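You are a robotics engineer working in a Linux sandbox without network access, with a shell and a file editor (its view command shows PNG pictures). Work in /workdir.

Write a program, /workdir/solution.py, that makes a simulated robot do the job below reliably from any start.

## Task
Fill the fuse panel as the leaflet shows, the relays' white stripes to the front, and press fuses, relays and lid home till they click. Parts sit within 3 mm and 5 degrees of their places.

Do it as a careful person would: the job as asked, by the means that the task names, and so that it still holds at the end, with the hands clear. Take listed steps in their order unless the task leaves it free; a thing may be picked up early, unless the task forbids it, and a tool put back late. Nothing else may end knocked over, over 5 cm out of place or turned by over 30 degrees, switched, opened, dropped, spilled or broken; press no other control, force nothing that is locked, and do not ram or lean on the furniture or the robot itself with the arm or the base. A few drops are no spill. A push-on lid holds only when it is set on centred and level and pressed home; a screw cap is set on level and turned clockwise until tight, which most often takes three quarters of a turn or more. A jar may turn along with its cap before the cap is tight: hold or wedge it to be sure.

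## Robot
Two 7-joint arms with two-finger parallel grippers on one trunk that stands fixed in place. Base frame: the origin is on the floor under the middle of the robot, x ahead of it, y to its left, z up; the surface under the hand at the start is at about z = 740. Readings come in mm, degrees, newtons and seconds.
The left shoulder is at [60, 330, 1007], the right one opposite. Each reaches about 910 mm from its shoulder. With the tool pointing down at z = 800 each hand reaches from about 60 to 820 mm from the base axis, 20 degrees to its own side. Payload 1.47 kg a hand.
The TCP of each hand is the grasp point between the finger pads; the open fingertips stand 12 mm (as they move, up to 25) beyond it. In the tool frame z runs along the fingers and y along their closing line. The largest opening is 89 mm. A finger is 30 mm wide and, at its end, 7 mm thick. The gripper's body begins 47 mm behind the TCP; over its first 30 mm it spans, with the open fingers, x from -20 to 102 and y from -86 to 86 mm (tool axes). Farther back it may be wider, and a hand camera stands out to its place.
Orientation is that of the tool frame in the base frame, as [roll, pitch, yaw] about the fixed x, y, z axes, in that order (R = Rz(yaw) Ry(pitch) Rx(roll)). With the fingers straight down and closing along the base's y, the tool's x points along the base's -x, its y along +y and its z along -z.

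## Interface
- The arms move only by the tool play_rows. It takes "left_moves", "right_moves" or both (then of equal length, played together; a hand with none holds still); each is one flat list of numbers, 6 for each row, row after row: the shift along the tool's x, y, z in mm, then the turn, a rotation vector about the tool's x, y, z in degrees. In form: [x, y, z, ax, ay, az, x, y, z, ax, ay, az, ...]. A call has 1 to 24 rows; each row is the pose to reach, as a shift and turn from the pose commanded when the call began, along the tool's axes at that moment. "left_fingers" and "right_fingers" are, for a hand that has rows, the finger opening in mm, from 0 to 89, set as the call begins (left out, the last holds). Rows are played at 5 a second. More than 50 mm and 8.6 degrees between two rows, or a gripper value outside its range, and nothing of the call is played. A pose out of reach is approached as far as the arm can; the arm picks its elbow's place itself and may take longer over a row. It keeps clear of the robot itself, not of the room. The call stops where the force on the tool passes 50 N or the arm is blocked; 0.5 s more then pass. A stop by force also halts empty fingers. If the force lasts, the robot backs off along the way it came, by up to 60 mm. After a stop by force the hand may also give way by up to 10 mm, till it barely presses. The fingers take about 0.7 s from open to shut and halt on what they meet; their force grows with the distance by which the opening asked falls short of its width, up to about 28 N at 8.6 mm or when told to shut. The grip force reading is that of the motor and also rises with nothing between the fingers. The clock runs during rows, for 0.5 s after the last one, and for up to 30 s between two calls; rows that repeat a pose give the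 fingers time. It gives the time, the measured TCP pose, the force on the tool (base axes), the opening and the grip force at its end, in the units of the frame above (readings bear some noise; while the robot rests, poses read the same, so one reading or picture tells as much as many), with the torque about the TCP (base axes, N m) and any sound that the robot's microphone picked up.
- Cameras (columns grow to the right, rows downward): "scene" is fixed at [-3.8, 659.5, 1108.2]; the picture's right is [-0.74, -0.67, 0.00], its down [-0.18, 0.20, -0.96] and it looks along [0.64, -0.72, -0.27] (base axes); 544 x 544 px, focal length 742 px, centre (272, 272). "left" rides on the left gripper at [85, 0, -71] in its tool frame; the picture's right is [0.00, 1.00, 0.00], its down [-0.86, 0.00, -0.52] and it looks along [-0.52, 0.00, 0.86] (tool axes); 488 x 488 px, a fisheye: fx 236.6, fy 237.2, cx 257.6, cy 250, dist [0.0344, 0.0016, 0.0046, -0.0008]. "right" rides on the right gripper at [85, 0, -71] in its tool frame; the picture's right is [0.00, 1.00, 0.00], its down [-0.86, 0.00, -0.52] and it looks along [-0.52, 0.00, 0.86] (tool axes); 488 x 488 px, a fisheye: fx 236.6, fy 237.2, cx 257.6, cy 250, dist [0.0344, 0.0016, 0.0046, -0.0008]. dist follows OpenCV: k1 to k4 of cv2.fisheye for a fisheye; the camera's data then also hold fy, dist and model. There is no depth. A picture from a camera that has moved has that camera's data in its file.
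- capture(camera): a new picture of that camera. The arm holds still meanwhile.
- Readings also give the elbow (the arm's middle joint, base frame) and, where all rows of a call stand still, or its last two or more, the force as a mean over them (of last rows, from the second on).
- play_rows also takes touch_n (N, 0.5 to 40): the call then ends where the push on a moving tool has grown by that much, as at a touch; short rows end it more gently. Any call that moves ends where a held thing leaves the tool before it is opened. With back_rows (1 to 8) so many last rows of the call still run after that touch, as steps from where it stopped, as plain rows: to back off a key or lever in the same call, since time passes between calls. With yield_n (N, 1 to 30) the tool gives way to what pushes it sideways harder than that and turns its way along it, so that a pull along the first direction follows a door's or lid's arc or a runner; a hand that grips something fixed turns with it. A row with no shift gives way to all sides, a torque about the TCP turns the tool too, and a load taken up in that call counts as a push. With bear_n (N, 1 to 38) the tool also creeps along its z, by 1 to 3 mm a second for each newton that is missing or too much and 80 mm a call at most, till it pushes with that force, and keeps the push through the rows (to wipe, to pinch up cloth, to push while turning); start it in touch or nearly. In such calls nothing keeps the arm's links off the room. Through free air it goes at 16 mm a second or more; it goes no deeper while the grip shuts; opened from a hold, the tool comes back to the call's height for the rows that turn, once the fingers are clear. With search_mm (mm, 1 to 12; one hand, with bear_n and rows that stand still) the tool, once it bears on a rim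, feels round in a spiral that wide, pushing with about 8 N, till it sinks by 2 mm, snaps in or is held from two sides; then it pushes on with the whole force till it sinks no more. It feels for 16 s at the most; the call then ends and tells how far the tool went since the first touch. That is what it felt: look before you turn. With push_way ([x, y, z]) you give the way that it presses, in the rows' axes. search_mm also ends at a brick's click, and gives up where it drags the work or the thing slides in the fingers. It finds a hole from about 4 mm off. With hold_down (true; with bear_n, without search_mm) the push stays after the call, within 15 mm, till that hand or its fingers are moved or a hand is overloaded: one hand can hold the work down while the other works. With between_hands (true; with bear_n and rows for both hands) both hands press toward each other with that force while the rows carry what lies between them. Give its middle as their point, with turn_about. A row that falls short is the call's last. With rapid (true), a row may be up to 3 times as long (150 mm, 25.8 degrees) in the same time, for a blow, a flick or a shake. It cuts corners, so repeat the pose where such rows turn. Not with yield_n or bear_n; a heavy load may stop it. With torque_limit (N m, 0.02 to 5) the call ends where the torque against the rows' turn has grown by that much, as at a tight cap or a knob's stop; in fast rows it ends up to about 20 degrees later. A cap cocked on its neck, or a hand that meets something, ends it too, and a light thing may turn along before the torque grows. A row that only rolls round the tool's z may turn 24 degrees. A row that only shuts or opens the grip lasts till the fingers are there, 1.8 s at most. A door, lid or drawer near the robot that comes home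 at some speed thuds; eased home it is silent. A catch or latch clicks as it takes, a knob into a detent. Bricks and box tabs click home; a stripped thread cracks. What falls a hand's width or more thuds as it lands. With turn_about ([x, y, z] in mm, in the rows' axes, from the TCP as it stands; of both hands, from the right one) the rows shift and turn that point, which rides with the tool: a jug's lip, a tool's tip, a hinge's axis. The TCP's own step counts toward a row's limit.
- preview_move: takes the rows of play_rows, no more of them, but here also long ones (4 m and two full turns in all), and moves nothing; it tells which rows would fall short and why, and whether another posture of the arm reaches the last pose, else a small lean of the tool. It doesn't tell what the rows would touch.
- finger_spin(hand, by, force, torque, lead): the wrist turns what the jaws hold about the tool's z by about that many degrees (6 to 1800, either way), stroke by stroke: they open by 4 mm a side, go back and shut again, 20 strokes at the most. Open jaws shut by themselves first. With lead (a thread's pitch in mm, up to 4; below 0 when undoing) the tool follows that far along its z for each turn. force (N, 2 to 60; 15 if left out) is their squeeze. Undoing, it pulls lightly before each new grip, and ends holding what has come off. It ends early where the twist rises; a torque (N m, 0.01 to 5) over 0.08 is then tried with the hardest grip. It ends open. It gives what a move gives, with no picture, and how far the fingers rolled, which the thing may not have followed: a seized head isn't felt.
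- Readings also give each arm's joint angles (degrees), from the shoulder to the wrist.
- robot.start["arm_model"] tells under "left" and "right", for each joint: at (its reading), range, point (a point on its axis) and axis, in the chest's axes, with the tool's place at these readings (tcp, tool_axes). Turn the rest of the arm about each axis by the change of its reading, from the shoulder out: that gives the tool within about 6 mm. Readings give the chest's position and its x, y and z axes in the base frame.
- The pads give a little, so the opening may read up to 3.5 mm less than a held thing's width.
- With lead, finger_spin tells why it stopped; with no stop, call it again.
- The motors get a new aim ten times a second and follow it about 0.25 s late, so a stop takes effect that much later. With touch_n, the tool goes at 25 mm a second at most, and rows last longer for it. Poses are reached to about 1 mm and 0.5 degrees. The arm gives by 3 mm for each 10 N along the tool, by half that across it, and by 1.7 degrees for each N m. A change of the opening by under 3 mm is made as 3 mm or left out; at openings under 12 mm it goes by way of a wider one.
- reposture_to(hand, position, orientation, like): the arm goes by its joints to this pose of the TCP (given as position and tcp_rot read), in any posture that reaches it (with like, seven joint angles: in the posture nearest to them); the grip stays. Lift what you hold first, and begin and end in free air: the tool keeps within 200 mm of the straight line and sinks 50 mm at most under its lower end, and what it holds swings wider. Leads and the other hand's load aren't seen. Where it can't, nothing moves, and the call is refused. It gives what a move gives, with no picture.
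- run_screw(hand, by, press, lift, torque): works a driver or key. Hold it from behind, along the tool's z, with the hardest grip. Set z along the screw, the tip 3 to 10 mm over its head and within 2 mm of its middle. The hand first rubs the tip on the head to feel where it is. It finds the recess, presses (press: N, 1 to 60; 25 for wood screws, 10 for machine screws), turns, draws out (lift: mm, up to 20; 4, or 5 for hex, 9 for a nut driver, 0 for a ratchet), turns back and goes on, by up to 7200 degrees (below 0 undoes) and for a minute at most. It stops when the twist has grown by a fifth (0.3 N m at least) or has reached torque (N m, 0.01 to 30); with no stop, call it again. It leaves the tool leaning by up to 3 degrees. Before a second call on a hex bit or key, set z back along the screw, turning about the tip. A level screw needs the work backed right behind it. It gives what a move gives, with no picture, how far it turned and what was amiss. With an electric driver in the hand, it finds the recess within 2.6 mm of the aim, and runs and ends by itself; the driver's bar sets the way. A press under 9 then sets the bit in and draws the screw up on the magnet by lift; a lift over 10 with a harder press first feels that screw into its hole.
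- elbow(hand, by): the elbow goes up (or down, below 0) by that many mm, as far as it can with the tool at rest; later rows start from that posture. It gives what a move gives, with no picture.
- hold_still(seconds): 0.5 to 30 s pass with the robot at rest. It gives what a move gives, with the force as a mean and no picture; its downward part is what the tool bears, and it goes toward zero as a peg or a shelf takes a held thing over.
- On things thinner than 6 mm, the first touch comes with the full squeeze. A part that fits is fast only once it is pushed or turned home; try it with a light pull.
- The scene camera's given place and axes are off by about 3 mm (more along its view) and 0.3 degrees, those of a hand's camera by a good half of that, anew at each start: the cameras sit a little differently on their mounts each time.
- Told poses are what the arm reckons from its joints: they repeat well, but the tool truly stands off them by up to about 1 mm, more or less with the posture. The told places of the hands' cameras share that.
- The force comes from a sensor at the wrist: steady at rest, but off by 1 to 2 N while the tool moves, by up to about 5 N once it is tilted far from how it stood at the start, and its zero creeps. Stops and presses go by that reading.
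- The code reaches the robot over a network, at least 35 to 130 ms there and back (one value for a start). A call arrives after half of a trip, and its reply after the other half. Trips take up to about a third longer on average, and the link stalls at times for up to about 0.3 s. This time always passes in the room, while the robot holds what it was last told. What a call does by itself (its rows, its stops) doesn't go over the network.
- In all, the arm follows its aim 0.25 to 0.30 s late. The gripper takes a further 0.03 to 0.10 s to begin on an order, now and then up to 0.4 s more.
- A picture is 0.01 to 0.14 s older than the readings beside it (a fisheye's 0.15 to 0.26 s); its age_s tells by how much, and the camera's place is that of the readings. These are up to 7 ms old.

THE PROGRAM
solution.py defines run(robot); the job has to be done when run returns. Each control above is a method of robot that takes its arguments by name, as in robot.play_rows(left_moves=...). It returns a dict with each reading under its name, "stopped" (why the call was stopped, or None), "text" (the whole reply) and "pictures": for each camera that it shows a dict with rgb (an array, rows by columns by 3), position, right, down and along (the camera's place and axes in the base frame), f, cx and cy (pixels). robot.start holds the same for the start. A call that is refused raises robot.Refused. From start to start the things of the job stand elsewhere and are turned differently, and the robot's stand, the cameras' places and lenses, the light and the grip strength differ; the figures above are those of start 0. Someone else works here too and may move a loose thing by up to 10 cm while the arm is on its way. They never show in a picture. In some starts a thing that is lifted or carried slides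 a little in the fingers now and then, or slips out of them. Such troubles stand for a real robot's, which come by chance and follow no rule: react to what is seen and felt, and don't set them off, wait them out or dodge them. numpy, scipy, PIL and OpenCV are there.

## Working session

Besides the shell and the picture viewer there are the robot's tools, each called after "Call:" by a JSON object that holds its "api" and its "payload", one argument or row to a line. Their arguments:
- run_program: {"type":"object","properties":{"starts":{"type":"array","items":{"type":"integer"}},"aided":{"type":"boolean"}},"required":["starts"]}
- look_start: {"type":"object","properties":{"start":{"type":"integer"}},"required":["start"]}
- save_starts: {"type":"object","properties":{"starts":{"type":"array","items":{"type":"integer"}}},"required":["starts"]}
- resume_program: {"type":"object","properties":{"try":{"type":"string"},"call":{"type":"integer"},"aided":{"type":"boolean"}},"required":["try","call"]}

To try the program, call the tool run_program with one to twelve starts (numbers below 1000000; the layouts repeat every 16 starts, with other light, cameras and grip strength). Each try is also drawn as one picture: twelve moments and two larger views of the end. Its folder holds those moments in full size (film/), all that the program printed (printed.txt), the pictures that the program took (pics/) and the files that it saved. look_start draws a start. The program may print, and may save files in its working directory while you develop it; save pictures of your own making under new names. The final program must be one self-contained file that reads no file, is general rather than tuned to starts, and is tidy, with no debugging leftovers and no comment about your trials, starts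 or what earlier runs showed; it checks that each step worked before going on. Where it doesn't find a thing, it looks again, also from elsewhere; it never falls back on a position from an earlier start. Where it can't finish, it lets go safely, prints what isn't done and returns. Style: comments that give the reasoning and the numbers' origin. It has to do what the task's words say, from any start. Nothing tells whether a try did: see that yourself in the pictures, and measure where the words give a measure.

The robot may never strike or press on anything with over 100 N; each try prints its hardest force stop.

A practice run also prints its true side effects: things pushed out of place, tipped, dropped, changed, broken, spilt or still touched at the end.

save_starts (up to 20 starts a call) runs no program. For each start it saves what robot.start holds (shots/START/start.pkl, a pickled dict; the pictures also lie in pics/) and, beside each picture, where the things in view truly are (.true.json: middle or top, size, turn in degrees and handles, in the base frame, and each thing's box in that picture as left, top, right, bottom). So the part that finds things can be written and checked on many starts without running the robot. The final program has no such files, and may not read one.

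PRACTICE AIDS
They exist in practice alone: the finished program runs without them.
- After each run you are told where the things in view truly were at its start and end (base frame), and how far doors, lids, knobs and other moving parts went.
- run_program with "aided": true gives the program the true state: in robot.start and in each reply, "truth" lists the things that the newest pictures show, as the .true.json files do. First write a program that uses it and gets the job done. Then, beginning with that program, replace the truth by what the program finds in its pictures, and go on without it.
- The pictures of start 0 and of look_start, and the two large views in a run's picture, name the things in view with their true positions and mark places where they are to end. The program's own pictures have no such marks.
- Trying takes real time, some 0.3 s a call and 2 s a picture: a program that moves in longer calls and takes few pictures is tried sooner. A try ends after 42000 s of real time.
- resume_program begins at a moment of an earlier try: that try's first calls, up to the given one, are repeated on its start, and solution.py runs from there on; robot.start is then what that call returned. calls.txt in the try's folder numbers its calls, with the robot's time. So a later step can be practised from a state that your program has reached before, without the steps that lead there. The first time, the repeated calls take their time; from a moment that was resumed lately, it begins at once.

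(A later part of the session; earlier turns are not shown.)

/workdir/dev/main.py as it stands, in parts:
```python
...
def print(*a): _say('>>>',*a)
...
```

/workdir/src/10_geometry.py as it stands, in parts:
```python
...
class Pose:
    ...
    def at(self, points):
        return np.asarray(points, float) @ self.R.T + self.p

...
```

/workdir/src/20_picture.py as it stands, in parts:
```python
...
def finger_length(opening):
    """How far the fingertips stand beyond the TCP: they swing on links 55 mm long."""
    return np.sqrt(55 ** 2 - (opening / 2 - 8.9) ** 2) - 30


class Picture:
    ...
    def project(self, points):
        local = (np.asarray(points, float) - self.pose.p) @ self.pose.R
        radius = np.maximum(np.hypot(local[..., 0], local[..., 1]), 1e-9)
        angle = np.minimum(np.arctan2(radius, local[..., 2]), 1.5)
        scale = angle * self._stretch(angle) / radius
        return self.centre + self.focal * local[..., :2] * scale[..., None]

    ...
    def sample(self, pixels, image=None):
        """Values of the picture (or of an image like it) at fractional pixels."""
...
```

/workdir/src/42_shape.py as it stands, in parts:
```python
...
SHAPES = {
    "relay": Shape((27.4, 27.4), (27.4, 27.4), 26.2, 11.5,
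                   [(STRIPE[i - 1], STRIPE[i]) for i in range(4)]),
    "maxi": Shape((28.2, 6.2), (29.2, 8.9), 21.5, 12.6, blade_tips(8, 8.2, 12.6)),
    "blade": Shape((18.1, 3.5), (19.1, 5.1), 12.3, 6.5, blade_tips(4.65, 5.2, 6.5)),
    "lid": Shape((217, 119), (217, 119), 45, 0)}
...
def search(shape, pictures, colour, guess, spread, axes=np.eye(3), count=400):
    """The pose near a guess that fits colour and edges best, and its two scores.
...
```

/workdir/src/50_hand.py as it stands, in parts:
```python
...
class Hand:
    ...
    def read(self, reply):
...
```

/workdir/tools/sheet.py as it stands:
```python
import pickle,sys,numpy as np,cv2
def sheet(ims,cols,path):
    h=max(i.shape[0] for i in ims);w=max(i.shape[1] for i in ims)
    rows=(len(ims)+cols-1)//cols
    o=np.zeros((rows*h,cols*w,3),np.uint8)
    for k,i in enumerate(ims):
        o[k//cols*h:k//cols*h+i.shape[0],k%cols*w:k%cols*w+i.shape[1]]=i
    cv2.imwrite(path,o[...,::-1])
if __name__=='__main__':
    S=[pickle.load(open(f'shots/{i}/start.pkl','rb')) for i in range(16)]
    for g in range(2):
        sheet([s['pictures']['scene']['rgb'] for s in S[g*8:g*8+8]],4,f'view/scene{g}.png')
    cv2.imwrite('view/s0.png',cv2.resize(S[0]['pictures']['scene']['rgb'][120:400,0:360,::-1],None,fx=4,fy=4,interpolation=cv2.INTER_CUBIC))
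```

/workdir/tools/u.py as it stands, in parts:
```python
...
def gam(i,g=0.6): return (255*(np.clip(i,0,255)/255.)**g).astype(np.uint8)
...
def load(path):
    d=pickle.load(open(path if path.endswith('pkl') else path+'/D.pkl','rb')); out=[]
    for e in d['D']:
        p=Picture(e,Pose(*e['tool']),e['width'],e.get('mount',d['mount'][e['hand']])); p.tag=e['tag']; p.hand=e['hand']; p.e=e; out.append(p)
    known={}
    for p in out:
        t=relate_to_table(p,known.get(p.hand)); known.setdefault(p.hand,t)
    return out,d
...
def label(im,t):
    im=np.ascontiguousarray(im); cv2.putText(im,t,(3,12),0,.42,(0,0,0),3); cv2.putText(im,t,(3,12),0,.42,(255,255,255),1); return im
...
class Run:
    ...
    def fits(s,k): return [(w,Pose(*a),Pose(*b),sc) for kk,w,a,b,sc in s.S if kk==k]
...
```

```bash
cd /workdir && cat src/44_find.py dev/main.py dev/guard.py tools/u.py tools/tr.sh /tmp/fb.py
```

```text
# ------------------------------------------------------------------ finding parts

# Heights at which a part may rest: table, long holder, short holder, panel, lid.
FLOORS = (TABLE_Z, 754.0, 760.0, PANEL_Z, 785.0)
HOLDERS = {"blade": 754.0, "maxi": 760.0}
LYING, UPTURNED = turn([90, 0, 0]), turn([180, 0, 0])
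WORKPLACE = Pose([610, -110, 0], spin(-90)), 1100, 520     # what the arms can work on
# In a plan: the height at which a part shows best, the radius that it fills, and that of a
# ring which is clear of it.
BLOBS = {"relay": (760, 11, 36), "maxi": (765, 7, 30), "blade": (760, 4, 19), "lid": (785, 50, 150)}


class Part:
    def __init__(self, kind, colour, pose, pictures=()):
        self.kind, self.colour, self.pose = kind, colour, pose
        self.pictures = list(pictures)           # of it and its surroundings
        self.shape = SHAPES[kind]

    @property
    def middle(self):
        return self.pose.at(self.shape.middle)

    @property
    def upright(self):
        return self.pose.R[2, 2] > .5

    @property
    def upturned(self):
        return self.pose.R[2, 2] < -.5

    def hull(self, margin):
        """Corners of a box round the body and its pins."""
        shape = self.shape
        return self.pose.at([(x * (shape.width / 2 + margin), y * (shape.depth / 2 + margin), z)
                             for x in (-1, 1) for y in (-1, 1)
                             for z in (-shape.pins - margin, shape.height + margin)])

    def placed(self, middle, axes):
        """The same part with the middle of its body elsewhere, and with other axes."""
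        return Part(self.kind, self.colour, Pose(middle - axes @ self.shape.middle, axes), self.pictures)


def sightings(pictures, kind, colour, panel, on_panel, area=WORKPLACE):
    """Patches of this part's colour and size, as (score, place), the likeliest first."""
    height, inner, outer = BLOBS[kind]
    frame, width, depth = area
    pitch = max(1.5, inner / 5)
    points = Pose([*frame.p[:2], height], frame.R).at(grid(width, depth, pitch))
    from_panel = panel.inverse().at(points)
    over_panel = (abs(from_panel[..., :2]) < [118, 68]).all(-1)      # with a margin for its height
    radius = np.linalg.norm(grid(2.4 * outer, 2.4 * outer, pitch), axis=-1)
    disc, ring = radius < inner, abs(radius - outer) < .15 * outer

    def mean_over(kernel, image):
        return cv2.filter2D(image, -1, kernel / kernel.sum())

    total, weights = 0, 1e-3
    for picture in pictures:
        pixels = picture.project(points)
        like = around = np.nan_to_num(picture.sample(pixels, likeness(picture, colour)))
        if colour == "white":                    # in the midst of grey or black it is lettering
            around = np.nan_to_num(picture.sample(pixels, likeness(picture, "grey")))
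        # On the panel only solid patches count: the printed frames are 2.4 mm wide.
        solid = on_panel * cv2.morphologyEx(like, cv2.MORPH_OPEN, np.ones((4, 4)))
        patch = (mean_over(disc, np.where(over_panel, solid, like))
                 - 1.5 * mean_over(ring, np.where(over_panel, solid, around)))
        # The steepest view of a place counts most.
        weight = (unit(picture.pose.p - points)[..., 2] ** 8
                  * mean_over(disc, picture.sample(pixels, picture.clear)) ** 4)
        total, weights = total + weight * patch, weights + weight
    score = cv2.GaussianBlur(total / weights, (0, 0), .6 * inner / pitch)
    score[(from_panel[..., 1] > LEAFLET_BEHIND + 20) & (abs(from_panel[..., 0]) < 300)] = 0
    found = []
    while score.max() > .12 and len(found) < 5:
        found.append((score.max(), points.reshape(-1, 3)[score.argmax()]))
        score[np.linalg.norm(points - found[-1][1], axis=-1) < 1.4 * outer] = 0
    return found


def shows_colour(part, pictures):
    """How surely, from 0 to 1, the faces of a part in this pose have its colour."""
    votes, shade = dict.fromkeys([*HUES, "white", "grey"], 0), []
    points, normals = part.pose.at(part.shape.patches), part.shape.normals @ part.pose.R.T
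    for picture in pictures:
        pixels = picture.project(points)
        facing = np.einsum("fpk,fk->fp", unit(picture.pose.p - points), normals)
        facing *= picture.sample(pixels, picture.clear)
        for colour in votes:
            like = picture.sample(pixels, likeness(picture, colour))
            votes[colour] += np.nansum(like * ramp(facing, .1, 1))
        # Level faces may glare, and the top is lettered: only plain, upright sides tell the shade.
        plain = (abs(normals[:4, 2:]) < .5) & (facing[:4] > .15)
        shade += list(picture.sample(pixels[:4], picture.colours)[plain][:, 2])
    hue = max(HUES, key=votes.get)
    if votes[hue] > .4 * votes["grey"]:
        return float(hue == part.colour)
    if part.colour == "white":
        return ramp(votes["white"] / (votes["grey"] + 1e-3), .1, .5)
    if part.colour == "grey":      # grey sides have a lightness of -0.25 to -0.55, black ones below -0.75
        return ramp(np.median(shade or [-1]), -.8, -.45)
    return float(part.colour == "black")         # the grey relay is in its place before that is asked


def stripe_contrast(relay, pictures):
    """How much lighter a relay is all along its stripe's place than on either side of it."""
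    lines = relay.pose.at([[(x, y, relay.shape.height) for x in (-9, -5, -2, 2, 5, 9)]
                           for y in (-10, -12.9, -7.1)])
    contrasts = [0]
    for picture in pictures:
        stripe, *beside = picture.sample(picture.project(lines), picture.colours)[..., 2]
        contrasts.append(stripe.min() - np.mean(beside, 1).max())
    return max(contrasts)


def pins_shown(part, pictures):
    """How much bare metal shows where the pins of a part in this pose would be."""
    shape, total = part.shape, 0
    points = np.array([(x * shape.width, y * shape.depth, -z * shape.pins)
                       for x in (-.3, -.15, .15, .3) for y in (-.25, 0, .25) for z in (.35, .55, .75)])
    for picture in pictures:
        metal = picture.sample(picture.project(part.pose.at(points)),
                               likeness(picture, "white") + .5 * likeness(picture, "grey"))
        total += np.nansum(metal * shape.shows(points, part.pose.inverse().at(picture.pose.p)))
    return total / len(points) / len(pictures)


def examine(pictures, kind, colour, spot, panel):
    """How surely (0 to 1) the first picture shows such a part at a spot, and that part.

    Each way of resting is tried at its own height; the second picture tells them apart.
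    """
    shape = SHAPES[kind]
    if kind == "lid":
        rests, spread = [(np.eye(3), TABLE_Z + shape.height / 2)], (25, 25, 1, 0, 0, 50)
    elif kind == "relay":                        # its body is as good as a cube
        rests = [(np.eye(3), floor + shape.height / 2 + pins)
                 for floor in (TABLE_Z, PANEL_Z) for pins in (0, shape.pins)]
        spread = (5, 5, 3, 0, 0, 30)
    else:
        rests = [(np.eye(3), floor + shape.height / 2) for floor in (HOLDERS[kind], PANEL_Z + .6 * shape.pins)]
        rests += [(LYING, floor + shape.depth / 2) for floor in FLOORS] + [(UPTURNED, TABLE_Z + shape.height / 2)]
        spread = (3, 3, 1.5, 0, 0, 55)
    fits, pixel = [], pictures[0].project(spot)
    for axes, height in rests:
        axes = spin(-90) @ axes
        guess = Pose(pictures[0].at_height(pixel, height) - axes @ shape.middle, axes)
        fits.append(search(shape, pictures, colour, guess, spread, count=700))
    pose, scores = max(fits, key=lambda fit: WEIGHTS @ fit[1])
    part = Part(kind, colour, refine(shape, pictures, pose, pose, (1, 1, 1, 0, 0, 3)), pictures)
    if kind == "relay" or abs(part.pose.R[2, 2]) < .5:
        part = which_way_round(part, pictures)
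    x, y, z = panel.inverse().at(part.middle)
    if abs(x) < 103 and abs(y) < 54 and z < 0:   # a corner of the panel itself
        fit = 0
    elif abs(x) < 112 and abs(y) < 62:           # its print scores up to 1.9, a part on it 2 to 3
        fit = ramp(WEIGHTS @ scores, 1.5, 2.2) * ramp(scores[0], .1, .3)
    else:                                        # a true outline scores 0.37 or more
        fit = ramp(WEIGHTS @ scores, .8, 1.2) * ramp(scores[0], .2, .38)
    return min(fit, shows_colour(part, pictures)), part


def which_way_round(part, pictures):
    """An outline leaves open where stripe and pins are: look for them."""
    turns = [spin(angle) @ part.pose.R for angle in (0, 90, 180, 270)]
    # On its pins, a relay has its middle 24.6 mm above the table; else it is 13.7 mm.
    if part.kind == "relay" and part.middle[2] > TABLE_Z + 19:
        upright = max((part.placed(part.middle, axes) for axes in turns),
                      key=lambda relay: stripe_contrast(relay, pictures))
        if stripe_contrast(upright, pictures) > .12:     # a stripe gives 0.3 to 1, a plain face 0
            return upright
    options = [axes @ LYING for axes in turns] if part.kind == "relay" else turns[::2]
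    lying = max((part.placed(part.middle, axes) for axes in options),
                key=lambda tried: pins_shown(tried, pictures))
    if part.kind == "relay" and pins_shown(lying, pictures) < .2:    # pins give 0.4 to 1
        return part.placed(part.middle, part.pose.R @ UPTURNED)
    return lying


def blocked(points, pictures):
    """How many points may lie in something: low ones through which no picture sees the table."""
    points = points[points[:, 2] < CLEAR_Z]
    free = np.zeros(len(points), bool)
    for picture in pictures:
        free |= picture.sample(picture.project(points), picture.bare) > .5
    return len(points) - free.sum()

# ---- dev tracing
import sys, os, traceback
_LOG=[]; _G={}
_print=print
def _say(*a):
    r=_G.get('r')
    with open('trace.txt','a') as f: _print('[%d %.0fs]'%(r.n,r.last['time_s']) if r else '',*a,file=f)
def print(*a): _say('>>>',*a)
def _truth(kind,colour,near):
    r=_G['r']
    T=[t for t in (r.truth or []) if (t['name'].startswith(colour+' '+kind) if kind!='lid' else 'lid' in t['name'])]
    return min(T,key=lambda t:np.linalg.norm(np.array(t['centre'])-near)) if T else None
def _cmp(part,pose=None):
    pose=pose or part.pose; sh=part.shape
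    c=pose.at(UP*((sh.height-sh.pins)/2 if part.kind!='lid' else 32)); t=_truth(part.kind,part.colour,c)
    return 'at %s yaw %.0f tilt %.0f'%(fm(c),pose.yaw,np.degrees(np.arccos(np.clip(pose.R[2,2],-1,1))))+(' | err %s yaw %s tilt %s'%(fm(c-t['centre']),t['yaw'],t['tilt']) if t else '')
def _wrap(owner,name,after=None,before=None):
    f=owner[name] if isinstance(owner,dict) else getattr(owner,name)
    def g(*a,**k):
        if before: before(*a,**k)
        o=f(*a,**k)
        if after: after(o,*a,**k)
        return o
    if isinstance(owner,dict): owner[name]=g
    else: setattr(owner,name,g)
def _pic(p,h):
    r=_G['r']; _G['T']=r.truth; p.k=_G['k']=_G.get('k',-1)+1
    tag='>'.join([f.name for f in traceback.extract_stack() if f.name in ('survey','prepare','inspect','pick','measure','seat','look_round','raise_fuse','verify','press_home')][-2:])
    e=dump(p,tag,hand=h.name,width=h.width,q=h.joints,truth=r.truth,mount=h.mount.copy(),table=h.table,call=r.n,step=_G.get('step'),load=h.load and (h.load.pose.p,h.load.pose.R),panel=h.panel and (h.panel.p,h.panel.R))
    e['rgb']=cv2.imencode('.png',e['rgb'])[1].tobytes()
    with open('P.pkl','ab') as f: pickle.dump(e,f)
def _search(o,shape,pictures,colour,guess,*a,**k):
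    _G.setdefault('sc',[]).append('%.1f'%(WEIGHTS@o[1]))
    with open('S.pkl','ab') as f: pickle.dump((_G['k'],'search',(guess.p,guess.R),(o[0].p,o[0].R),float(WEIGHTS@o[1])),f)
def _refine(o,shape,pictures,pose,prior,*a,**k):
    with open('S.pkl','ab') as f: pickle.dump((_G['k'],'refine',(prior.p,prior.R),(o.p,o.R),0),f)
def _sc(): s=_G.get('sc',[]); _G['sc']=[]; return '('+' '.join(s if len(s)<4 else sorted(s)[:-3:-1])+')'
def _install(job,*step): _G['step']=step; _say('=====',*step)
def _measure0(job,h,loose): _G['was']=h.load.pose
def _measure(o,job,h,loose):
    w,n=_G['was'],h.load.pose; tip=-UP*h.load.shape.pins
    _say('measure #%d'%_G['k'],_sc(),'tip moved',fm(n.at(tip)-w.at(tip)),'turn',fm(turn_vector(n.R@w.R.T)),_cmp(h.load,h.pose*n))
def _press0(job,h,goal,*a): _G['trace']=[]; _G['goal']=goal; _G['f0']=None
def _play(o,h,poses,*a,**k):
    if 'trace' in _G:
        if _G['f0'] is None: _G['f0']=h.force
        _G['trace'].append((h.pose.p-_G['goal'].p,h.force-_G['f0']))
    x=extra(h)
    if x and 'as much as was asked' not in x and not ('snap' in x and 'trace' in _G): _say('   !',h.name,x,'at',fm(h.pose.p,0),'lean %.0f head %.0f'%(lean_of(h.pose.R),h.pose.yaw),'q',fm(h.joints,0),'elbow',fm(_G['r'].last[h.name+'_elbow'],0))
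def _press(o,job,h,goal,*a):
    T=_G.pop('trace'); i=[k for k,t in enumerate(T) if t[1][2]>1.8]; i=i[0] if i else len(T)-1
    _say('press','CLICK' if h.clicked else 'in' if o[1] else 'miss','xy',fm(T[i][0][:2]),'|',' '.join('%.1f/%.0f'%(p[2],F[2]) for p,F in T[i:i+5]+T[i+6:-2:3]+[max(T,key=lambda t:t[1][2])]),'side %.1f'%max(np.hypot(*F[:2]) for p,F in T),'drift %.1f'%max(np.hypot(*(p-T[i][0])[:2]) for p,F in T[i:]),_st(goal.p))
def _st(near):
    t=_truth(*_G['step'][:2],near); return 'true %s t%s'%(fm(t['centre'],0),t['tilt']) if t else ''
_wrap(Hand,'picture',_pic); _wrap(Hand,'play',_play); _wrap(globals(),'search',_search); _wrap(globals(),'refine',_refine)
_wrap(Hand,'calibrate',lambda o,h,*a:_say('calib',h.name,fm(h.mount,2),fm(h.panel.p),'%.2f'%h.panel.yaw))
_wrap(globals(),'examine',lambda o,ps,k,c,spot,pn:_say('examine',[p.k for p in ps],fm(spot[:2],0),_sc(),'sure %.2f'%o[0],_cmp(o[1])))
_wrap(Job,'resists',lambda o,job,h:_say('  resists',o))
_wrap(Job,'push_home',None,lambda *a:_say('push_home'))
_wrap(Job,'survey',None,lambda job,n:_say('survey',n))
_wrap(Job,'install',None,_install); _wrap(Job,'measure',_measure,_measure0); _wrap(Job,'press',_press,_press0)
_wrap(Job,'pick',lambda o,job,h,part,g:_say('picked #%d'%_G['k'],h.name,'lean %.0f'%lean_of(h.pose.R),'head %.0f'%h.pose.yaw,_sc(),'w',h.width,_cmp(part),'q',fm(h.joints,0)))
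_wrap(Job,'put_down',lambda o,job,h,spot,axes:_say('put down',fm(spot[:2],0),'lean %.0f'%lean_of(axes),'head %.0f'%heading(axes[:,0]),'q',fm(h.joints,0)))
def _fp(o,p,pose):
    if _G.get('step'): _say('  panel #%d'%_G['k'],o and (fm(o.at([*_G['step'][2:],0])-pose.at([*_G['step'][2:],0])),round(o.yaw-pose.yaw,2)))
_wrap(globals(),'fit_panel',_fp)
_rec=Job.recover
def _recover(job):
    for h in job.hands:
        if h.lost_at is not None: _say('  lost at',fm(h.lost_at,0),h.name,extra(h))
    _rec(job)
Job.recover=_recover
_run=run
def run(robot):
    _G['r']=Guard(robot,4000,3300); t0=time.time()
    try: _run(_G['r'])
    except BaseException: _say(traceback.format_exc()[-700:]); raise
    finally: _say('end real %.0f'%(time.time()-t0),'pictures',_G.get('k'),'step',_G.get('step'))
SKIP=[]
_inst=Job.install
def _install2(job,*step):
    if step[:2] in SKIP or step[0] in SKIP: return
    _inst(job,*step)
Job.install=_install2

# ---- development harness
import pickle, time
np.set_printoptions(precision=2,suppress=True,linewidth=200)
class Guard:
    def __init__(s,robot,calls=2500,seconds=2400):
        s._r=robot; s.start=robot.start; s.Refused=robot.Refused; s.n=0; s.calls=calls; s.end=time.time()+seconds; s.truth=robot.start.get('truth'); s.last=robot.start
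    def __getattr__(s,k):
        f=getattr(s._r,k)
        def g(**kw):
            s.n+=1
            if s.n>s.calls or time.time()>s.end: raise SystemExit('budget spent')
            o=f(**kw)
            if 'truth' in o: s.truth=o['truth']
            if 'time_s' in o: s.last=o
            return o
        return g
def dump(pic,tag,**kw):
    return dict(tag=tag,rgb=pic.rgb.astype(np.uint8),f=pic.focal[0],fy=pic.focal[1],cx=pic.centre[0],cy=pic.centre[1],dist=pic.dist,position=pic.told.p,right=pic.told.R[:,0],down=pic.told.R[:,1],along=pic.told.R[:,2],tool=(pic.tool.p,pic.tool.R),**kw)
def fm(v,d=1): return ' '.join(('%%.%df'%d)%x for x in np.ravel(v))
def extra(h): return '; '.join(l for l in h.text.split('\n') if not l.startswith(('stops so far','left_','right_','chest','time_s','left joints','right joints')))[:200]
class Rec:
    def __init__(s,robot,*hands): s.D=[]; s.r=robot; s.h=hands
    def shot(s,h,tag):
        p=h.picture(); s.D.append(dump(p,tag,hand=h.name,width=h.width,q=h.joints,truth=s.r.truth))
        pickle.dump(dict(D=s.D,mount={h.name:h.mount for h in s.h}),open('D.pkl','wb')); return p
    def tr(s,name):
        return [(t['centre'],t['yaw'],t.get('tilt')) for t in s.r.truth if t['name']==name]
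import sys,glob,pickle; sys.path.insert(0,'/workdir/tools')
from sheet import sheet
for _f in sorted(glob.glob('/workdir/src/*.py')): exec(compile(open(_f).read(),_f,'exec'))
np.set_printoptions(precision=2,suppress=True,linewidth=200)
def up(i,k): return cv2.resize(i,None,fx=k,fy=k,interpolation=cv2.INTER_CUBIC)
def gam(i,g=0.6): return (255*(np.clip(i,0,255)/255.)**g).astype(np.uint8)
def u8(i): return np.ascontiguousarray(np.clip(i,0,255).astype(np.uint8))
def load(path):
    d=pickle.load(open(path if path.endswith('pkl') else path+'/D.pkl','rb')); out=[]
    for e in d['D']:
        p=Picture(e,Pose(*e['tool']),e['width'],e.get('mount',d['mount'][e['hand']])); p.tag=e['tag']; p.hand=e['hand']; p.e=e; out.append(p)
    known={}
    for p in out:
        t=relate_to_table(p,known.get(p.hand)); known.setdefault(p.hand,t)
    return out,d
RUNS=sorted(glob.glob('/workdir/runs/015_*'))+['/workdir/runs/014_start9']
def overlay(p,shape,poses,k=5,r=32,cols=((255,255,0),(0,255,255),(255,0,255))):
    c=p.project(poses[0].at(shape.middle)); c=np.clip(c.round().astype(int),r,488-r)
    im=np.ascontiguousarray(gam(up(p.rgb[c[1]-r:c[1]+r,c[0]-r:c[0]+r],k),.75))
    for pose,col in zip(poses,cols):
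        eye=pose.inverse().at(p.pose.p)
        for a,b in shape.ends:
            if not shape.shows((a+b)/2,eye): continue
            X=a+np.linspace(0,1,7)[:,None]*(b-a); u=(p.project(pose.at(X))-(c-r)+.5)*k-.5
            for q in u: cv2.circle(im,tuple(int(v*16) for v in q),12,col,-1,cv2.LINE_AA,4)
    return im
def label(im,t):
    im=np.ascontiguousarray(im); cv2.putText(im,t,(3,12),0,.42,(0,0,0),3); cv2.putText(im,t,(3,12),0,.42,(255,255,255),1); return im
def _all(path):
    out=[]
    with open(path,'rb') as f:
        while True:
            try: out.append(pickle.load(f))
            except EOFError: return out
class Run:
    def __init__(s,n):
        s.dir=glob.glob('/workdir/runs/%s*'%n)[0]; s.E=_all(s.dir+'/P.pkl'); s.S=_all(s.dir+'/S.pkl')
    def __getitem__(s,k):
        e=dict(s.E[k]); e['rgb']=cv2.imdecode(np.frombuffer(e['rgb'],np.uint8),1)
        p=Picture(e,Pose(*e['tool']),e['width'],e['mount']); relate_to_table(p,e['table']); p.e=e; p.k=k; p.tag=e['tag']; return p
    def fits(s,k): return [(w,Pose(*a),Pose(*b),sc) for kk,w,a,b,sc in s.S if kk==k]
    def ks(s,tag): return [k for k,e in enumerate(s.E) if e['tag'].endswith(tag)]
COL=dict(red=(255,0,0),blue=(0,80,255),green=(0,255,0),yellow=(255,255,0),orange=(255,128,0),grey=(110,110,110),white=(145,145,145))
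def paint(p):
    o=np.zeros_like(p.rgb)
    for c,v in COL.items(): o+=np.nan_to_num(likeness(p,c))[...,None]*v
    o[p.clear<.5]=p.rgb[p.clear<.5]*[1,.5,1]+[30,0,30]
    return u8(o)
#!/bin/bash
# summary of traces: tools/tr.sh 032
for r in /workdir/runs/$1*; do t=$r/trace.txt
echo "== ${r##*/} picks $(grep -c ' picked' $t) click $(grep -c 'press CLICK' $t) in $(grep -c 'press in' $t) miss $(grep -c 'press miss' $t) push $(grep -c push_home $t) surveys $(grep -c survey $t) | $(tail -1 $t)"
grep -h '>>>\|  !\|lost at\|resists False\|Traceback\|Error' $t | grep -v "hardest press of base, trunk or arm so far: [0-9]* N at\|! [a-z]* heard: snap at" | cut -c1-${2:-250}
done
exec(open('/workdir/tools/u.py').read())
ims=[]
for n in sys.argv[1:]:
    R=Run(n)
    for hand in ('left','right'):
        ks=[k for k,e in enumerate(R.E) if e['hand']==hand and e['width']<1.5 and e['step']][:5]; out=[]
        for k in ks:
            p=R[k]; ys=np.arange(-14,14.01,.1); tip=finger_length(0)
            pts=np.array([[[15,y,tip-z] for z in (1,2,3,4,5,6)] for y in ys])
            prof=p.sample(p.project(p.tool.at(pts)))[...,1].mean(1); g=np.gradient(cv2.GaussianBlur(prof[None],(0,0),3)[0])
            a,b=ys[np.argmin(g*(ys<-3))],ys[np.argmax(g*(ys>3))]; out.append(((a+b)/2,b-a))
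        if ks:
            ims.append(label(cv2.resize(gam(p.sample(p.project(p.tool.at(np.array([[[15,y,tip-z] for y in ys] for z in np.arange(-8,20,.1)]))))),(280,280)),n+hand)); cv2.line(ims[-1],(140,0),(140,60),(255,255,0))
        print(n,hand,'panel y',p.e['panel'][0][:2].round(1),np.array(out).T.round(2).tolist())
cv2.imwrite('/workdir/view/m.png',np.vstack([np.hstack(ims[:4]),np.hstack(ims[4:8])])[...,::-1])
```

```bash
cd /workdir && cat > /tmp/fc.py <<'EOF'
exec(open('/workdir/tools/u.py').read())
def finger_mid(p):
    across=np.arange(-10,10.01,.1)
    pts=[[(15,y,finger_length(0)-z) for z in range(1,7)] for y in across]
    light=p.sample(p.project(p.tool.at(pts)))[...,1].mean(1)
    s=np.gradient(cv2.GaussianBlur(np.log(light+6)[None],(0,0),3)[0])
    s=np.gradient(cv2.GaussianBlur(light[None],(0,0),3)[0])
    a,b=s[:70].argmin(),130+s[130:].argmax()
    return (across[a]+across[b])/2,across[b]-across[a],min(-s[a],s[b])
for n in sys.argv[1:]:
    R=Run(n)
    for hand in ('left','right'):
        ks=[k for k,e in enumerate(R.E) if e['hand']==hand and not e['step']]
        print(n,hand,[('%s %.2f w%.1f s%.1f'%((R.E[k]['tag'][-4:],)+finger_mid(R[k]))) for k in ks])
EOF
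python3 /tmp/fc.py 032_start0 032_start3 032_start5 032_start9; grep -h calib runs/032*/trace.txt
```

```text
032_start0 left ['rvey -0.40 w12.2 s4.5', 'rvey -0.25 w12.3 s4.8', 'pare -0.35 w12.7 s2.3', 'pare -0.45 w12.5 s1.1', 'pare -0.30 w12.4 s6.8', 'pare -0.40 w12.2 s3.0']
032_start0 right ['rvey 0.85 w12.1 s8.7', 'rvey 1.15 w12.1 s5.7', 'pare 1.05 w12.1 s8.1', 'pare -1.00 w16.0 s0.8', 'pare 1.10 w12.0 s6.7', 'pare 0.60 w12.2 s3.9']
032_start3 left ['rvey -0.05 w12.5 s7.8', 'rvey -0.55 w12.5 s8.9', 'pare -0.95 w12.7 s3.1', 'pare -0.00 w12.6 s1.8', 'pare -0.50 w12.6 s9.9', 'pare -0.00 w12.4 s6.9']
032_start3 right ['rvey -2.05 w12.7 s12.0', 'rvey -1.60 w12.6 s9.1', 'pare -2.25 w12.7 s9.9', 'pare -1.90 w12.8 s2.0', 'pare -1.75 w12.7 s10.3', 'pare -1.70 w12.8 s3.8']
032_start5 left ['rvey -1.05 w12.1 s7.6', 'rvey -1.40 w12.2 s7.4', 'pare -1.95 w12.3 s2.7', 'pare -1.20 w12.2 s1.2', 'pare -1.20 w12.2 s7.5', 'pare -0.75 w12.1 s6.0']
032_start5 right ['rvey -1.25 w12.3 s4.8', 'rvey -0.75 w12.3 s4.1', 'pare -1.30 w12.2 s4.5', 'pare -1.90 w9.8 s1.5', 'pare -0.60 w12.2 s3.1', 'pare 0.55 w11.1 s1.7']
032_start9 left ['rvey -0.30 w12.6 s11.5', 'rvey -0.45 w12.5 s9.3', 'pare -1.15 w12.7 s0.9', 'pare -0.15 w12.1 s2.9', 'pare -0.60 w12.4 s9.4', 'pare 0.70 w12.6 s9.1']
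032_start9 right ['rvey 0.35 w12.1 s4.9', 'rvey 0.75 w12.1 s5.2', 'pare 0.25 w12.1 s3.4', 'pare 0.85 w13.3 s1.5', 'pare 0.35 w12.1 s5.0', 'pare 0.75 w12.1 s3.1']
[23 35s] calib left -0.94 1.14 2.88 0.00 -0.21 0.02 638.9 -30.8 776.0 -90.03
[34 50s] calib right 0.64 0.15 -0.63 0.08 -0.20 0.02 639.7 -31.4 776.0 -90.21
[24 36s] calib left -0.41 1.13 0.31 -0.02 -0.26 -0.16 690.0 -31.4 776.0 -90.01
[35 51s] calib right -1.79 2.66 3.72 0.03 -0.36 -0.03 690.5 -30.4 776.0 -90.07
[23 36s] calib left -0.74 1.88 -0.94 -0.03 -0.06 0.02 689.6 -31.1 776.0 -89.88
[35 53s] calib right 1.92 1.99 3.60 0.19 -0.43 0.01 691.1 -30.6 776.0 -90.07
[23 37s] calib left 0.32 -0.74 -0.69 -0.07 -0.10 -0.12 690.3 -129.0 776.0 -89.95
[34 53s] calib right -0.61 -0.86 3.33 -0.01 -0.07 -0.01 690.7 -130.4 776.0 -89.91
```

```bash
cd /workdir && tools/tr.sh 032 220; grep -n -A22 '===== maxi green' runs/032_start0/trace.txt | cut -c1-230
```

```text
== 032_start0 picks 17 click 14 in 4 miss 1 push 4 surveys 1 | [926 1025s] end real 777 pictures 102 step ('lid', 'black', 0, 0)
[276 339s]    ! left left hand out of reach, approached as far as the arm can: row 1 (row 1: joint 1 at its end (1 is at the shoulder); short by 5.0 mm and 0.0 degrees) at 516 -105 859 lean 10 head -0 q 175 -75 -91 87 -8
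[277 339s]    ! left left hand out of reach, approached as far as the arm can: row 1 (row 1: joint 1 at its end (1 is at the shoulder); short by 26.0 mm and 0.0 degrees) at 520 -104 859 lean 10 head -0 q 176 -75 -91 87 -
[278 340s]    ! left left hand out of reach, approached as far as the arm can: row 1 (row 1: joint 1 at its end (1 is at the shoulder); short by 25.0 mm and 0.0 degrees) at 522 -104 860 lean 10 head -0 q 176 -75 -91 86 -
[279 341s]    ! left left hand out of reach, approached as far as the arm can: row 1 (row 1: joint 1 at its end (1 is at the shoulder); short by 19.0 mm and 0.0 degrees) at 532 -102 860 lean 10 head 0 q 175 -77 -89 85 -8
[279 341s] >>> green maxi: the left hand does not get to [ 632. -106.  860.]
== 032_start3 picks 14 click 14 in 3 miss 14 push 3 surveys 1 | [1084 1125s] end real 878 pictures 116 step ('lid', 'black', 0, 0)
== 032_start5 picks 17 click 14 in 2 miss 15 push 2 surveys 2 | [1123 1315s] end real 996 pictures 127 step ('lid', 'black', 0, 0)
[295 388s]    ! left left hand out of reach, approached as far as the arm can: row 2 (row 2: joint 1 at its end (1 is at the shoulder); short by 24.0 mm and 0.0 degrees) at 571 -105 860 lean 22 head 0 q 176 -79 -90 87 -1
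[296 389s]    ! left left hand out of reach, approached as far as the arm can: row 1 (row 1: joint 1 at its end (1 is at the shoulder); short by 24.0 mm and 0.0 degrees) at 572 -105 860 lean 22 head -0 q 176 -79 -90 87 -
[297 390s]    ! left left hand out of reach, approached as far as the arm can: row 1 (row 1: joint 1 at its end (1 is at the shoulder); short by 24.0 mm and 0.0 degrees) at 574 -104 860 lean 22 head -0 q 176 -79 -90 87 -
[298 390s]    ! left left hand out of reach, approached as far as the arm can: row 1 (row 1: joint 1 at its end (1 is at the shoulder); short by 24.0 mm and 0.0 degrees) at 576 -104 860 lean 22 head -0 q 176 -79 -90 86 -
[298 390s] >>> green maxi: the left hand does not get to [ 676. -106.  860.]
[1032 1212s] >>> black lid: it is no longer where it was seen
[1041 1223s] >>> black lid: it is no longer where it was seen
== 032_start9 picks 22 click 14 in 2 miss 3 push 2 surveys 1 | [1070 1306s] end real 972 pictures 139 step ('lid', 'black', 0, 0)
[314 428s] >>> green relay: it slipped out of the fingers
[314 428s]   lost at 632 -358 839 right heard: thud; stopped in row 5 (right hand): the held thing left the tool; the commanded pose is now the measured one
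[1029 1264s] >>> black lid: it slipped out of the fingers
[1029 1264s]   lost at 490 -131 847 right stopped in row 15 (right hand): the held thing left the tool; the commanded pose is now the measured one
29:[257 311s] ===== maxi green 75 -11.5
30-[265 321s] examine [45, 46] 699 175 (2.4 1.4) sure 1.00 at 695.9 168.0 762.4 yaw -120 tilt 0 | err -0.1 0.0 -1.6 yaw -122.0 tilt 0
31-[272 333s] picked #47 left lean 10 head -30 (3.1) w 29.6 at 694.3 168.4 762.4 yaw -122 tilt 0 | err -1.7 -0.6 -29.6 yaw -122.0 tilt 0 q 158 -52 -132 86 -43 51 7
32-[275 338s] measure #48 (2.8) tip moved 0.2 0.1 -0.1 turn -0.2 1.6 0.2 at 488.9 -105.5 833.2 yaw -90 tilt 2 | err -2.1 0.5 -1.8 yaw -92.0 tilt 1
33-[276 339s]    ! left left hand out of reach, approached as far as the arm can: row 1 (row 1: joint 1 at its end (1 is at the shoulder); short by 5.0 mm and 0.0 degrees) at 516 -105 859 lean 10 head -0 q 175 -75 -91 87 -85 89 83
34-[277 339s]    ! left left hand out of reach, approached as far as the arm can: row 1 (row 1: joint 1 at its end (1 is at the shoulder); short by 26.0 mm and 0.0 degrees) at 520 -104 859 lean 10 head -0 q 176 -75 -91 87 -85 88 8
35-[278 340s]    ! left left hand out of reach, approached as far as the arm can: row 1 (row 1: joint 1 at its end (1 is at the shoulder); short by 25.0 mm and 0.0 degrees) at 522 -104 860 lean 10 head -0 q 176 -75 -91 86 -85 88 8
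36-[279 341s]    ! left left hand out of reach, approached as far as the arm can: row 1 (row 1: joint 1 at its end (1 is at the shoulder); short by 19.0 mm and 0.0 degrees) at 532 -102 860 lean 10 head 0 q 175 -77 -89 85 -87 90 81
37-[279 341s] >>> green maxi: the left hand does not get to [ 632. -106.  860.]
38-[285 353s] put down 535 -85 lean 10 head -41 q 169 -80 -87 90 -86 85 38
39-[296 369s] examine [49, 50] 519 -72 (2.4 1.7) sure 1.00 at 522.0 -74.1 744.5 yaw -133 tilt 90 | err -0.0 -1.1 0.5 yaw -133.0 tilt 90
40-[304 386s] picked #51 right lean -0 head 137 (3.1) w 29.3 at 522.6 -73.3 744.3 yaw -133 tilt 90 | err 0.6 0.7 -28.7 yaw -132.0 tilt 90 q 11 26 22 116 -15 40 -95
41-[312 401s] measure #52 (2.9) tip moved 4.0 0.9 3.9 turn 0.1 11.0 -0.0 at 490.1 -106.0 818.8 yaw -90 tilt 10 | err -0.9 -1.0 -2.2 yaw 90.0 tilt 9
42-[315 404s]   panel #53 ('0.1 0.2 0.5', np.float64(0.05))
43-[328 415s] press miss xy 0.7 0.1 | 9.7/2 9.7/4 9.7/6 9.7/9 9.7/10 9.7/10 side 1.9 drift 1.3 true 629 -105 793 t1
44-[350 432s] press CLICK xy 0.4 -0.1 | 9.8/3 9.0/4 8.3/5 7.9/7 7.7/8 5.3/10 4.3/15 3.3/20 3.3/20 side 2.6 drift 1.3 true 628 -105 781 t1
45-[352 435s] ===== maxi blue 75 -38.5
46-[360 445s] examine [54, 55] 722 211 (2.5 1.6) sure 1.00 at 726.9 218.9 764.9 yaw -121 tilt 0 | err -1.1 -0.1 0.9 yaw -122.0 tilt 0
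47-[367 457s] picked #56 left lean 10 head -31 (3.0) w 29.3 at 728.5 218.2 764.6 yaw -122 tilt 0 | err 1.5 0.2 -27.4 yaw -122.0 tilt 0 q 14 43 -8 82 12 46 -30
48-[370 462s] measure #57 (2.7) tip moved -1.0 0.0 -0.2 turn -0.0 0.2 0.0 at 487.8 -105.3 831.7 yaw -90 tilt 0 | err -0.2 -0.3 0.7 yaw -91.0 tilt 0
49-[373 464s]   panel #58 ('0.3 -0.2 1.2', np.float64(0.03))
50-[398 484s] press CLICK xy 0.4 0.5 | 9.4/4 8.0/4 7.9/5 7.2/7 5.4/6 4.6/9 4.0/13 3.1/17 2.9/20 side 2.5 drift 1.4 true 601 -105 781 t0
51-[400 487s] ===== blade red -83 -11.5
```

```bash
cd /workdir && cat > /tmp/q.py <<'EOF'
exec(open('/workdir/tools/u.py').read())
for n in sys.argv[1:]:
    R=Run(n)
    for hand in ('left','right'):
        E=[(k,e) for k,e in enumerate(R.E) if e['hand']==hand]
        print(n,hand)
        print('  ',' | '.join('%d:%s'%(k,' '.join('%.0f'%v for v in e['q'][[0,1,2,4,5]])) for k,e in E[:8]+E[8::7]))
EOF
python3 /tmp/q.py 032_start0 032_start3 032_start5; python3 -c "
import pickle;d=pickle.load(open('/workdir/shots/0/start.pkl','rb'));print([j['range'] for j in d['arm_model']['left']['joints']] if 'joints' in d['arm_model']['left'] else d['arm_model']['left'])"
```

```text
032_start0 left
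   2:24 -7 -15 -3 43 | 3:32 5 -5 1 45 | 4:23 32 2 16 46 | 5:38 21 -2 27 -5 | 6:51 29 -23 14 55 | 7:68 37 -36 12 46 | 45:148 -33 -130 -42 36 | 46:141 -35 -131 -41 35 | 47:159 -53 -134 -44 49 | 59:39 -9 -28 -12 19 | 66:40 19 -21 5 23 | 73:43 42 -13 5 47 | 80:21 4 -16 11 20 | 87:47 15 -10 -6 38 | 94:29 6 -8 1 21
032_start0 right
   0:36 -8 -47 -9 43 | 1:48 -3 -30 -2 44 | 8:53 28 -20 -5 42 | 9:27 17 -1 -7 -8 | 10:21 21 7 -3 51 | 11:4 27 18 6 42 | 12:-5 1 -2 -0 20 | 13:-10 3 -8 9 18 | 14:-4 13 -4 1 47 | 21:-12 1 4 -1 20 | 28:-26 4 1 8 20 | 35:-16 19 -8 3 49 | 42:14 9 11 -24 26 | 53:37 30 -17 6 40
032_start3 left
   2:23 -7 -14 -2 43 | 3:31 5 -4 1 45 | 4:20 41 4 13 52 | 5:36 27 -4 23 -1 | 6:42 37 -17 12 59 | 7:58 45 -31 11 51 | 30:58 31 -41 34 34 | 31:48 34 -39 38 36 | 32:69 18 -46 29 24 | 61:5 38 4 -4 38 | 68:12 51 -8 -3 41 | 75:24 44 2 -7 48 | 82:22 49 9 -14 53 | 89:-8 -13 7 7 30 | 96:-6 23 40 -30 43 | 103:-41 -11 58 24 20 | 110:-17 34 43 -47 41
032_start3 right
   0:37 -8 -48 -9 44 | 1:54 -2 -35 -2 44 | 8:52 37 -24 2 46 | 9:26 23 -1 2 -4 | 10:26 30 -1 0 55 | 11:8 35 13 8 47 | 12:4 -9 1 0 18 | 13:2 -6 -9 7 18 | 14:6 5 -1 1 44 | 21:8 -8 -4 -2 18 | 28:10 32 -2 6 33 | 41:12 -7 -20 3 17 | 48:16 5 -12 2 44 | 58:24 22 -6 1 23
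032_start5 left
   2:31 -7 -22 -4 43 | 3:38 5 -12 2 44 | 4:24 40 -2 18 52 | 5:39 27 -6 29 -0 | 6:47 38 -24 16 60 | 7:62 46 -36 15 52 | 39:166 -56 -135 -45 53 | 40:158 -56 -135 -44 51 | 41:151 -40 -131 -46 40 | 59:16 61 -13 17 38 | 66:41 46 -22 15 50 | 73:30 21 -22 21 27 | 80:61 31 -25 9 46 | 87:44 13 -24 12 23 | 94:43 29 -30 19 28 | 101:49 52 -24 16 53
032_start5 right
   0:-5 -5 -7 -1 43 | 1:10 -2 8 0 44 | 8:23 35 12 -26 50 | 9:11 24 8 -46 -1 | 10:-1 34 33 -21 58 | 11:-16 44 46 -23 49 | 12:-24 15 30 -17 24 | 13:-34 18 31 -14 24 | 14:-34 -0 40 -0 18 | 21:-37 18 43 -27 26 | 28:-54 9 43 -9 20 | 35:-7 18 -0 0 49 | 45:9 27 5 -10 28 | 56:31 38 -13 5 44 | 108:19 32 -20 15 42 | 115:27 21 -18 10 36
{'at': [62.47, -25.48, -38.87, 114.77, -15.74, 85.76, -152.35], 'range': [[-175.0, 175.0], [-116.0, 118.0], [-175.0, 175.0], [-3.0, 181.0], [-175.0, 175.0], [-95.0, 178.0], [-175.0, 175.0]], 'point': [[60.0, 330.0, 0.0], [60.0, 330.0, 0.0], [1.7, 441.8, 264.5], [48.0, 424.3, 282.1], [365.3, 282.0, 331.1], [365.3, 282.0, 331.1], [432.6, 246.8, 234.1]], 'axis': [[0.0, 0.0, -1.0], [0.8868, 0.4622, 0.0], [0.1988, -0.3815, -0.9027], [0.4285, 0.8623, -0.27], [-0.8836, 0.4623, 0.0742], [0.4637, 0.886, 0.0005], [0.0, -0.0005, 1.0]], 'slides': [False, False, False, False, False, False, False], 'tcp': [432.6, 246.9, 84.3], 'tool_axes': [[-1.0, -0.0004, 0.0], [-0.0004, 1.0, 0.0005], [0.0, 0.0005, -1.0]]}
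```

```bash
cd /workdir && grep -A30 '===== lid' runs/032_start5/trace.txt | cut -c1-230; grep -A30 '===== lid' runs/032_start9/trace.txt | cut -c1-230; grep -n -i 'stop' runs/032_start3/calls.txt | head; grep -n -i 'stop' runs/032_start9/calls.txt | head -5; head -c 600 runs/032_start3/calls.txt; ls runs/032_start3
```

```text
[1023 1198s] ===== lid black 0 0
[1029 1207s] examine [102, 103] 780 -300 (1.5) sure 1.00 at 785.7 -288.2 772.8 yaw -72 tilt 0 | err 1.7 -0.2 0.8 yaw -72.0 tilt 0
[1032 1212s] >>> black lid: it is no longer where it was seen
[1038 1218s] examine [105, 106] 781 -303 (1.1 1.6) sure 1.00 at 785.5 -288.1 772.0 yaw -72 tilt 0 | err 1.5 -0.1 -0.0 yaw -72.0 tilt 0
[1041 1223s] >>> black lid: it is no longer where it was seen
[1047 1230s] examine [108, 109] 781 -303 (1.0 1.6) sure 1.00 at 785.5 -288.6 772.3 yaw -72 tilt 0 | err 1.5 -0.6 0.3 yaw -72.0 tilt 0
[1051 1234s] examine [110, 111] 780 -310 (1.5) sure 1.00 at 785.7 -288.5 772.6 yaw -72 tilt 0 | err 1.7 -0.5 0.6 yaw -72.0 tilt 0
[1051 1234s] survey 1
[1083 1270s] examine [124, 125] 781 -303 (1.5) sure 1.00 at 785.8 -287.9 772.6 yaw -72 tilt 0 | err 1.8 0.1 0.6 yaw -72.0 tilt 0
[1089 1279s] picked #126 right lean 10 head 17 (1.2) w 70.0 at 785.6 -288.8 772.7 yaw -72 tilt 0 | err 0.6 0.2 -26.3 yaw -72.0 tilt 0 q 10 54 -14 61 16 57 -22
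[1092 1284s] measure #127 (1.1 1.1) tip moved -0.1 0.4 0.3 turn -0.1 0.2 -0.3 at 540.4 -151.2 856.6 yaw -90 tilt 0 | err 1.4 -0.2 0.6 yaw -90.0 tilt 0
[1121 1312s] press CLICK xy 0.2 0.1 | 1.9/2 1.8/5 1.8/7 1.8/8 1.8/10 1.7/13 1.5/19 0.2/23 0.2/23 side 5.6 drift 0.4 true 690 -30 796 t0
[1123 1315s] end real 996 pictures 127 step ('lid', 'black', 0, 0)
[1017 1245s] ===== lid black 0 0
[1021 1249s] examine [133, 134] 760 -460 (1.7) sure 1.00 at 768.5 -440.4 771.7 yaw -106 tilt 0 | err 0.5 0.6 -0.3 yaw -106.0 tilt 0
[1027 1259s] picked #135 right lean 10 head -16 (1.2) w 70.0 at 768.0 -441.3 771.8 yaw -106 tilt 0 | err -1.0 -2.3 -27.2 yaw -106.0 tilt 0 q -24 53 25 66 -25 55 20
[1029 1264s] >>> black lid: it slipped out of the fingers
[1029 1264s]   lost at 490 -131 847 right stopped in row 15 (right hand): the held thing left the tool; the commanded pose is now the measured one
[1033 1267s] examine [136, 137] 485 -136 (1.7) sure 1.00 at 485.6 -127.0 771.8 yaw -90 tilt 0 | err 0.6 1.0 -0.2 yaw -90.0 tilt 0
[1039 1277s] picked #138 right lean 10 head 0 (1.2) w 70.0 at 485.3 -127.3 771.9 yaw -90 tilt 0 | err 0.3 -0.3 -27.1 yaw -90.0 tilt 0 q -13 9 40 135 -21 30 42
[1042 1279s] measure #139 (1.2 1.2) tip moved -0.1 -1.0 0.1 turn 0.5 0.0 0.1 at 490.3 -129.4 858.3 yaw -90 tilt 1 | err 0.3 0.6 0.3 yaw -90.0 tilt 1
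[1068 1304s] press CLICK xy 0.3 0.4 | 1.5/4 1.4/6 1.3/7 1.3/9 1.3/12 1.2/15 0.8/18 side 2.4 drift 0.7 true 690 -130 796 t0
[1070 1306s] end real 972 pictures 139 step ('lid', 'black', 0, 0)
1 5.4 s play_rows
2 6.3 s play_rows
3 7.3 s play_rows
4 12.8 s play_rows
5 14.0 s play_rows
6 14.1 s capture
7 16.3 s play_rows
8 16.3 s capture
9 18.3 s play_rows
10 19.3 s play_rows
11 21.0 s play_rows
12 21.1 s capture
13 22.9 s play_rows
14 22.9 s capture
15 27.1 s play_rows
16 28.1 s play_rows
17 28.2 s capture
18 30.4 s play_rows
19 31.4 s play_rows
20 31.4 s capture
21 33.2 s play_rows
22 33.3 s capture
23 35.5 s play_rows
24 35.5 s capture
25 39.0 s play_rows
26 40.0 s play_rows
27 43.1 s play_rows
28 43.2 s capture
29 45.5 s play_rows
30 46.5 s play_rows
31 46.6 s capture
32 48.4 s plP.pkl
S.pkl
calls.txt
film
film.png
pics
printed.txt
solution.py
trace.txt
```

```bash
cd /workdir && cat > /tmp/l.py <<'EOF'
exec(open('/workdir/tools/u.py').read())
ims=[]
for n,ks in (('032_start5',(104,107,126,127)),('032_start9',(135,138)),('032_start0',None),('032_start3',None)):
    R=Run(n)
    for k in ks or R.ks('pick')[-1:]:
        p=R[k]; w,g,o,sc=R.fits(k)[0]
        pose,s=search(SHAPES['lid'],[p],'black',g,(3,3,.3,0,0,4))
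        im=gam(p.rgb)
        for a,b in SHAPES['lid'].ends:
            for q in p.project(pose.at(a+np.linspace(0,1,15)[:,None]*(b-a))): cv2.circle(im,tuple(int(v) for v in q),1,(255,255,0),-1)
        ims.append(label(cv2.resize(im,(400,400)),'%s #%d %s'%(n,k,s.round(2))))
cv2.imwrite('/workdir/view/m.png',np.vstack([np.hstack(ims[:4]),np.hstack(ims[4:8])])[...,::-1])
EOF
python3 /tmp/l.py
```

```text
(no output)
```

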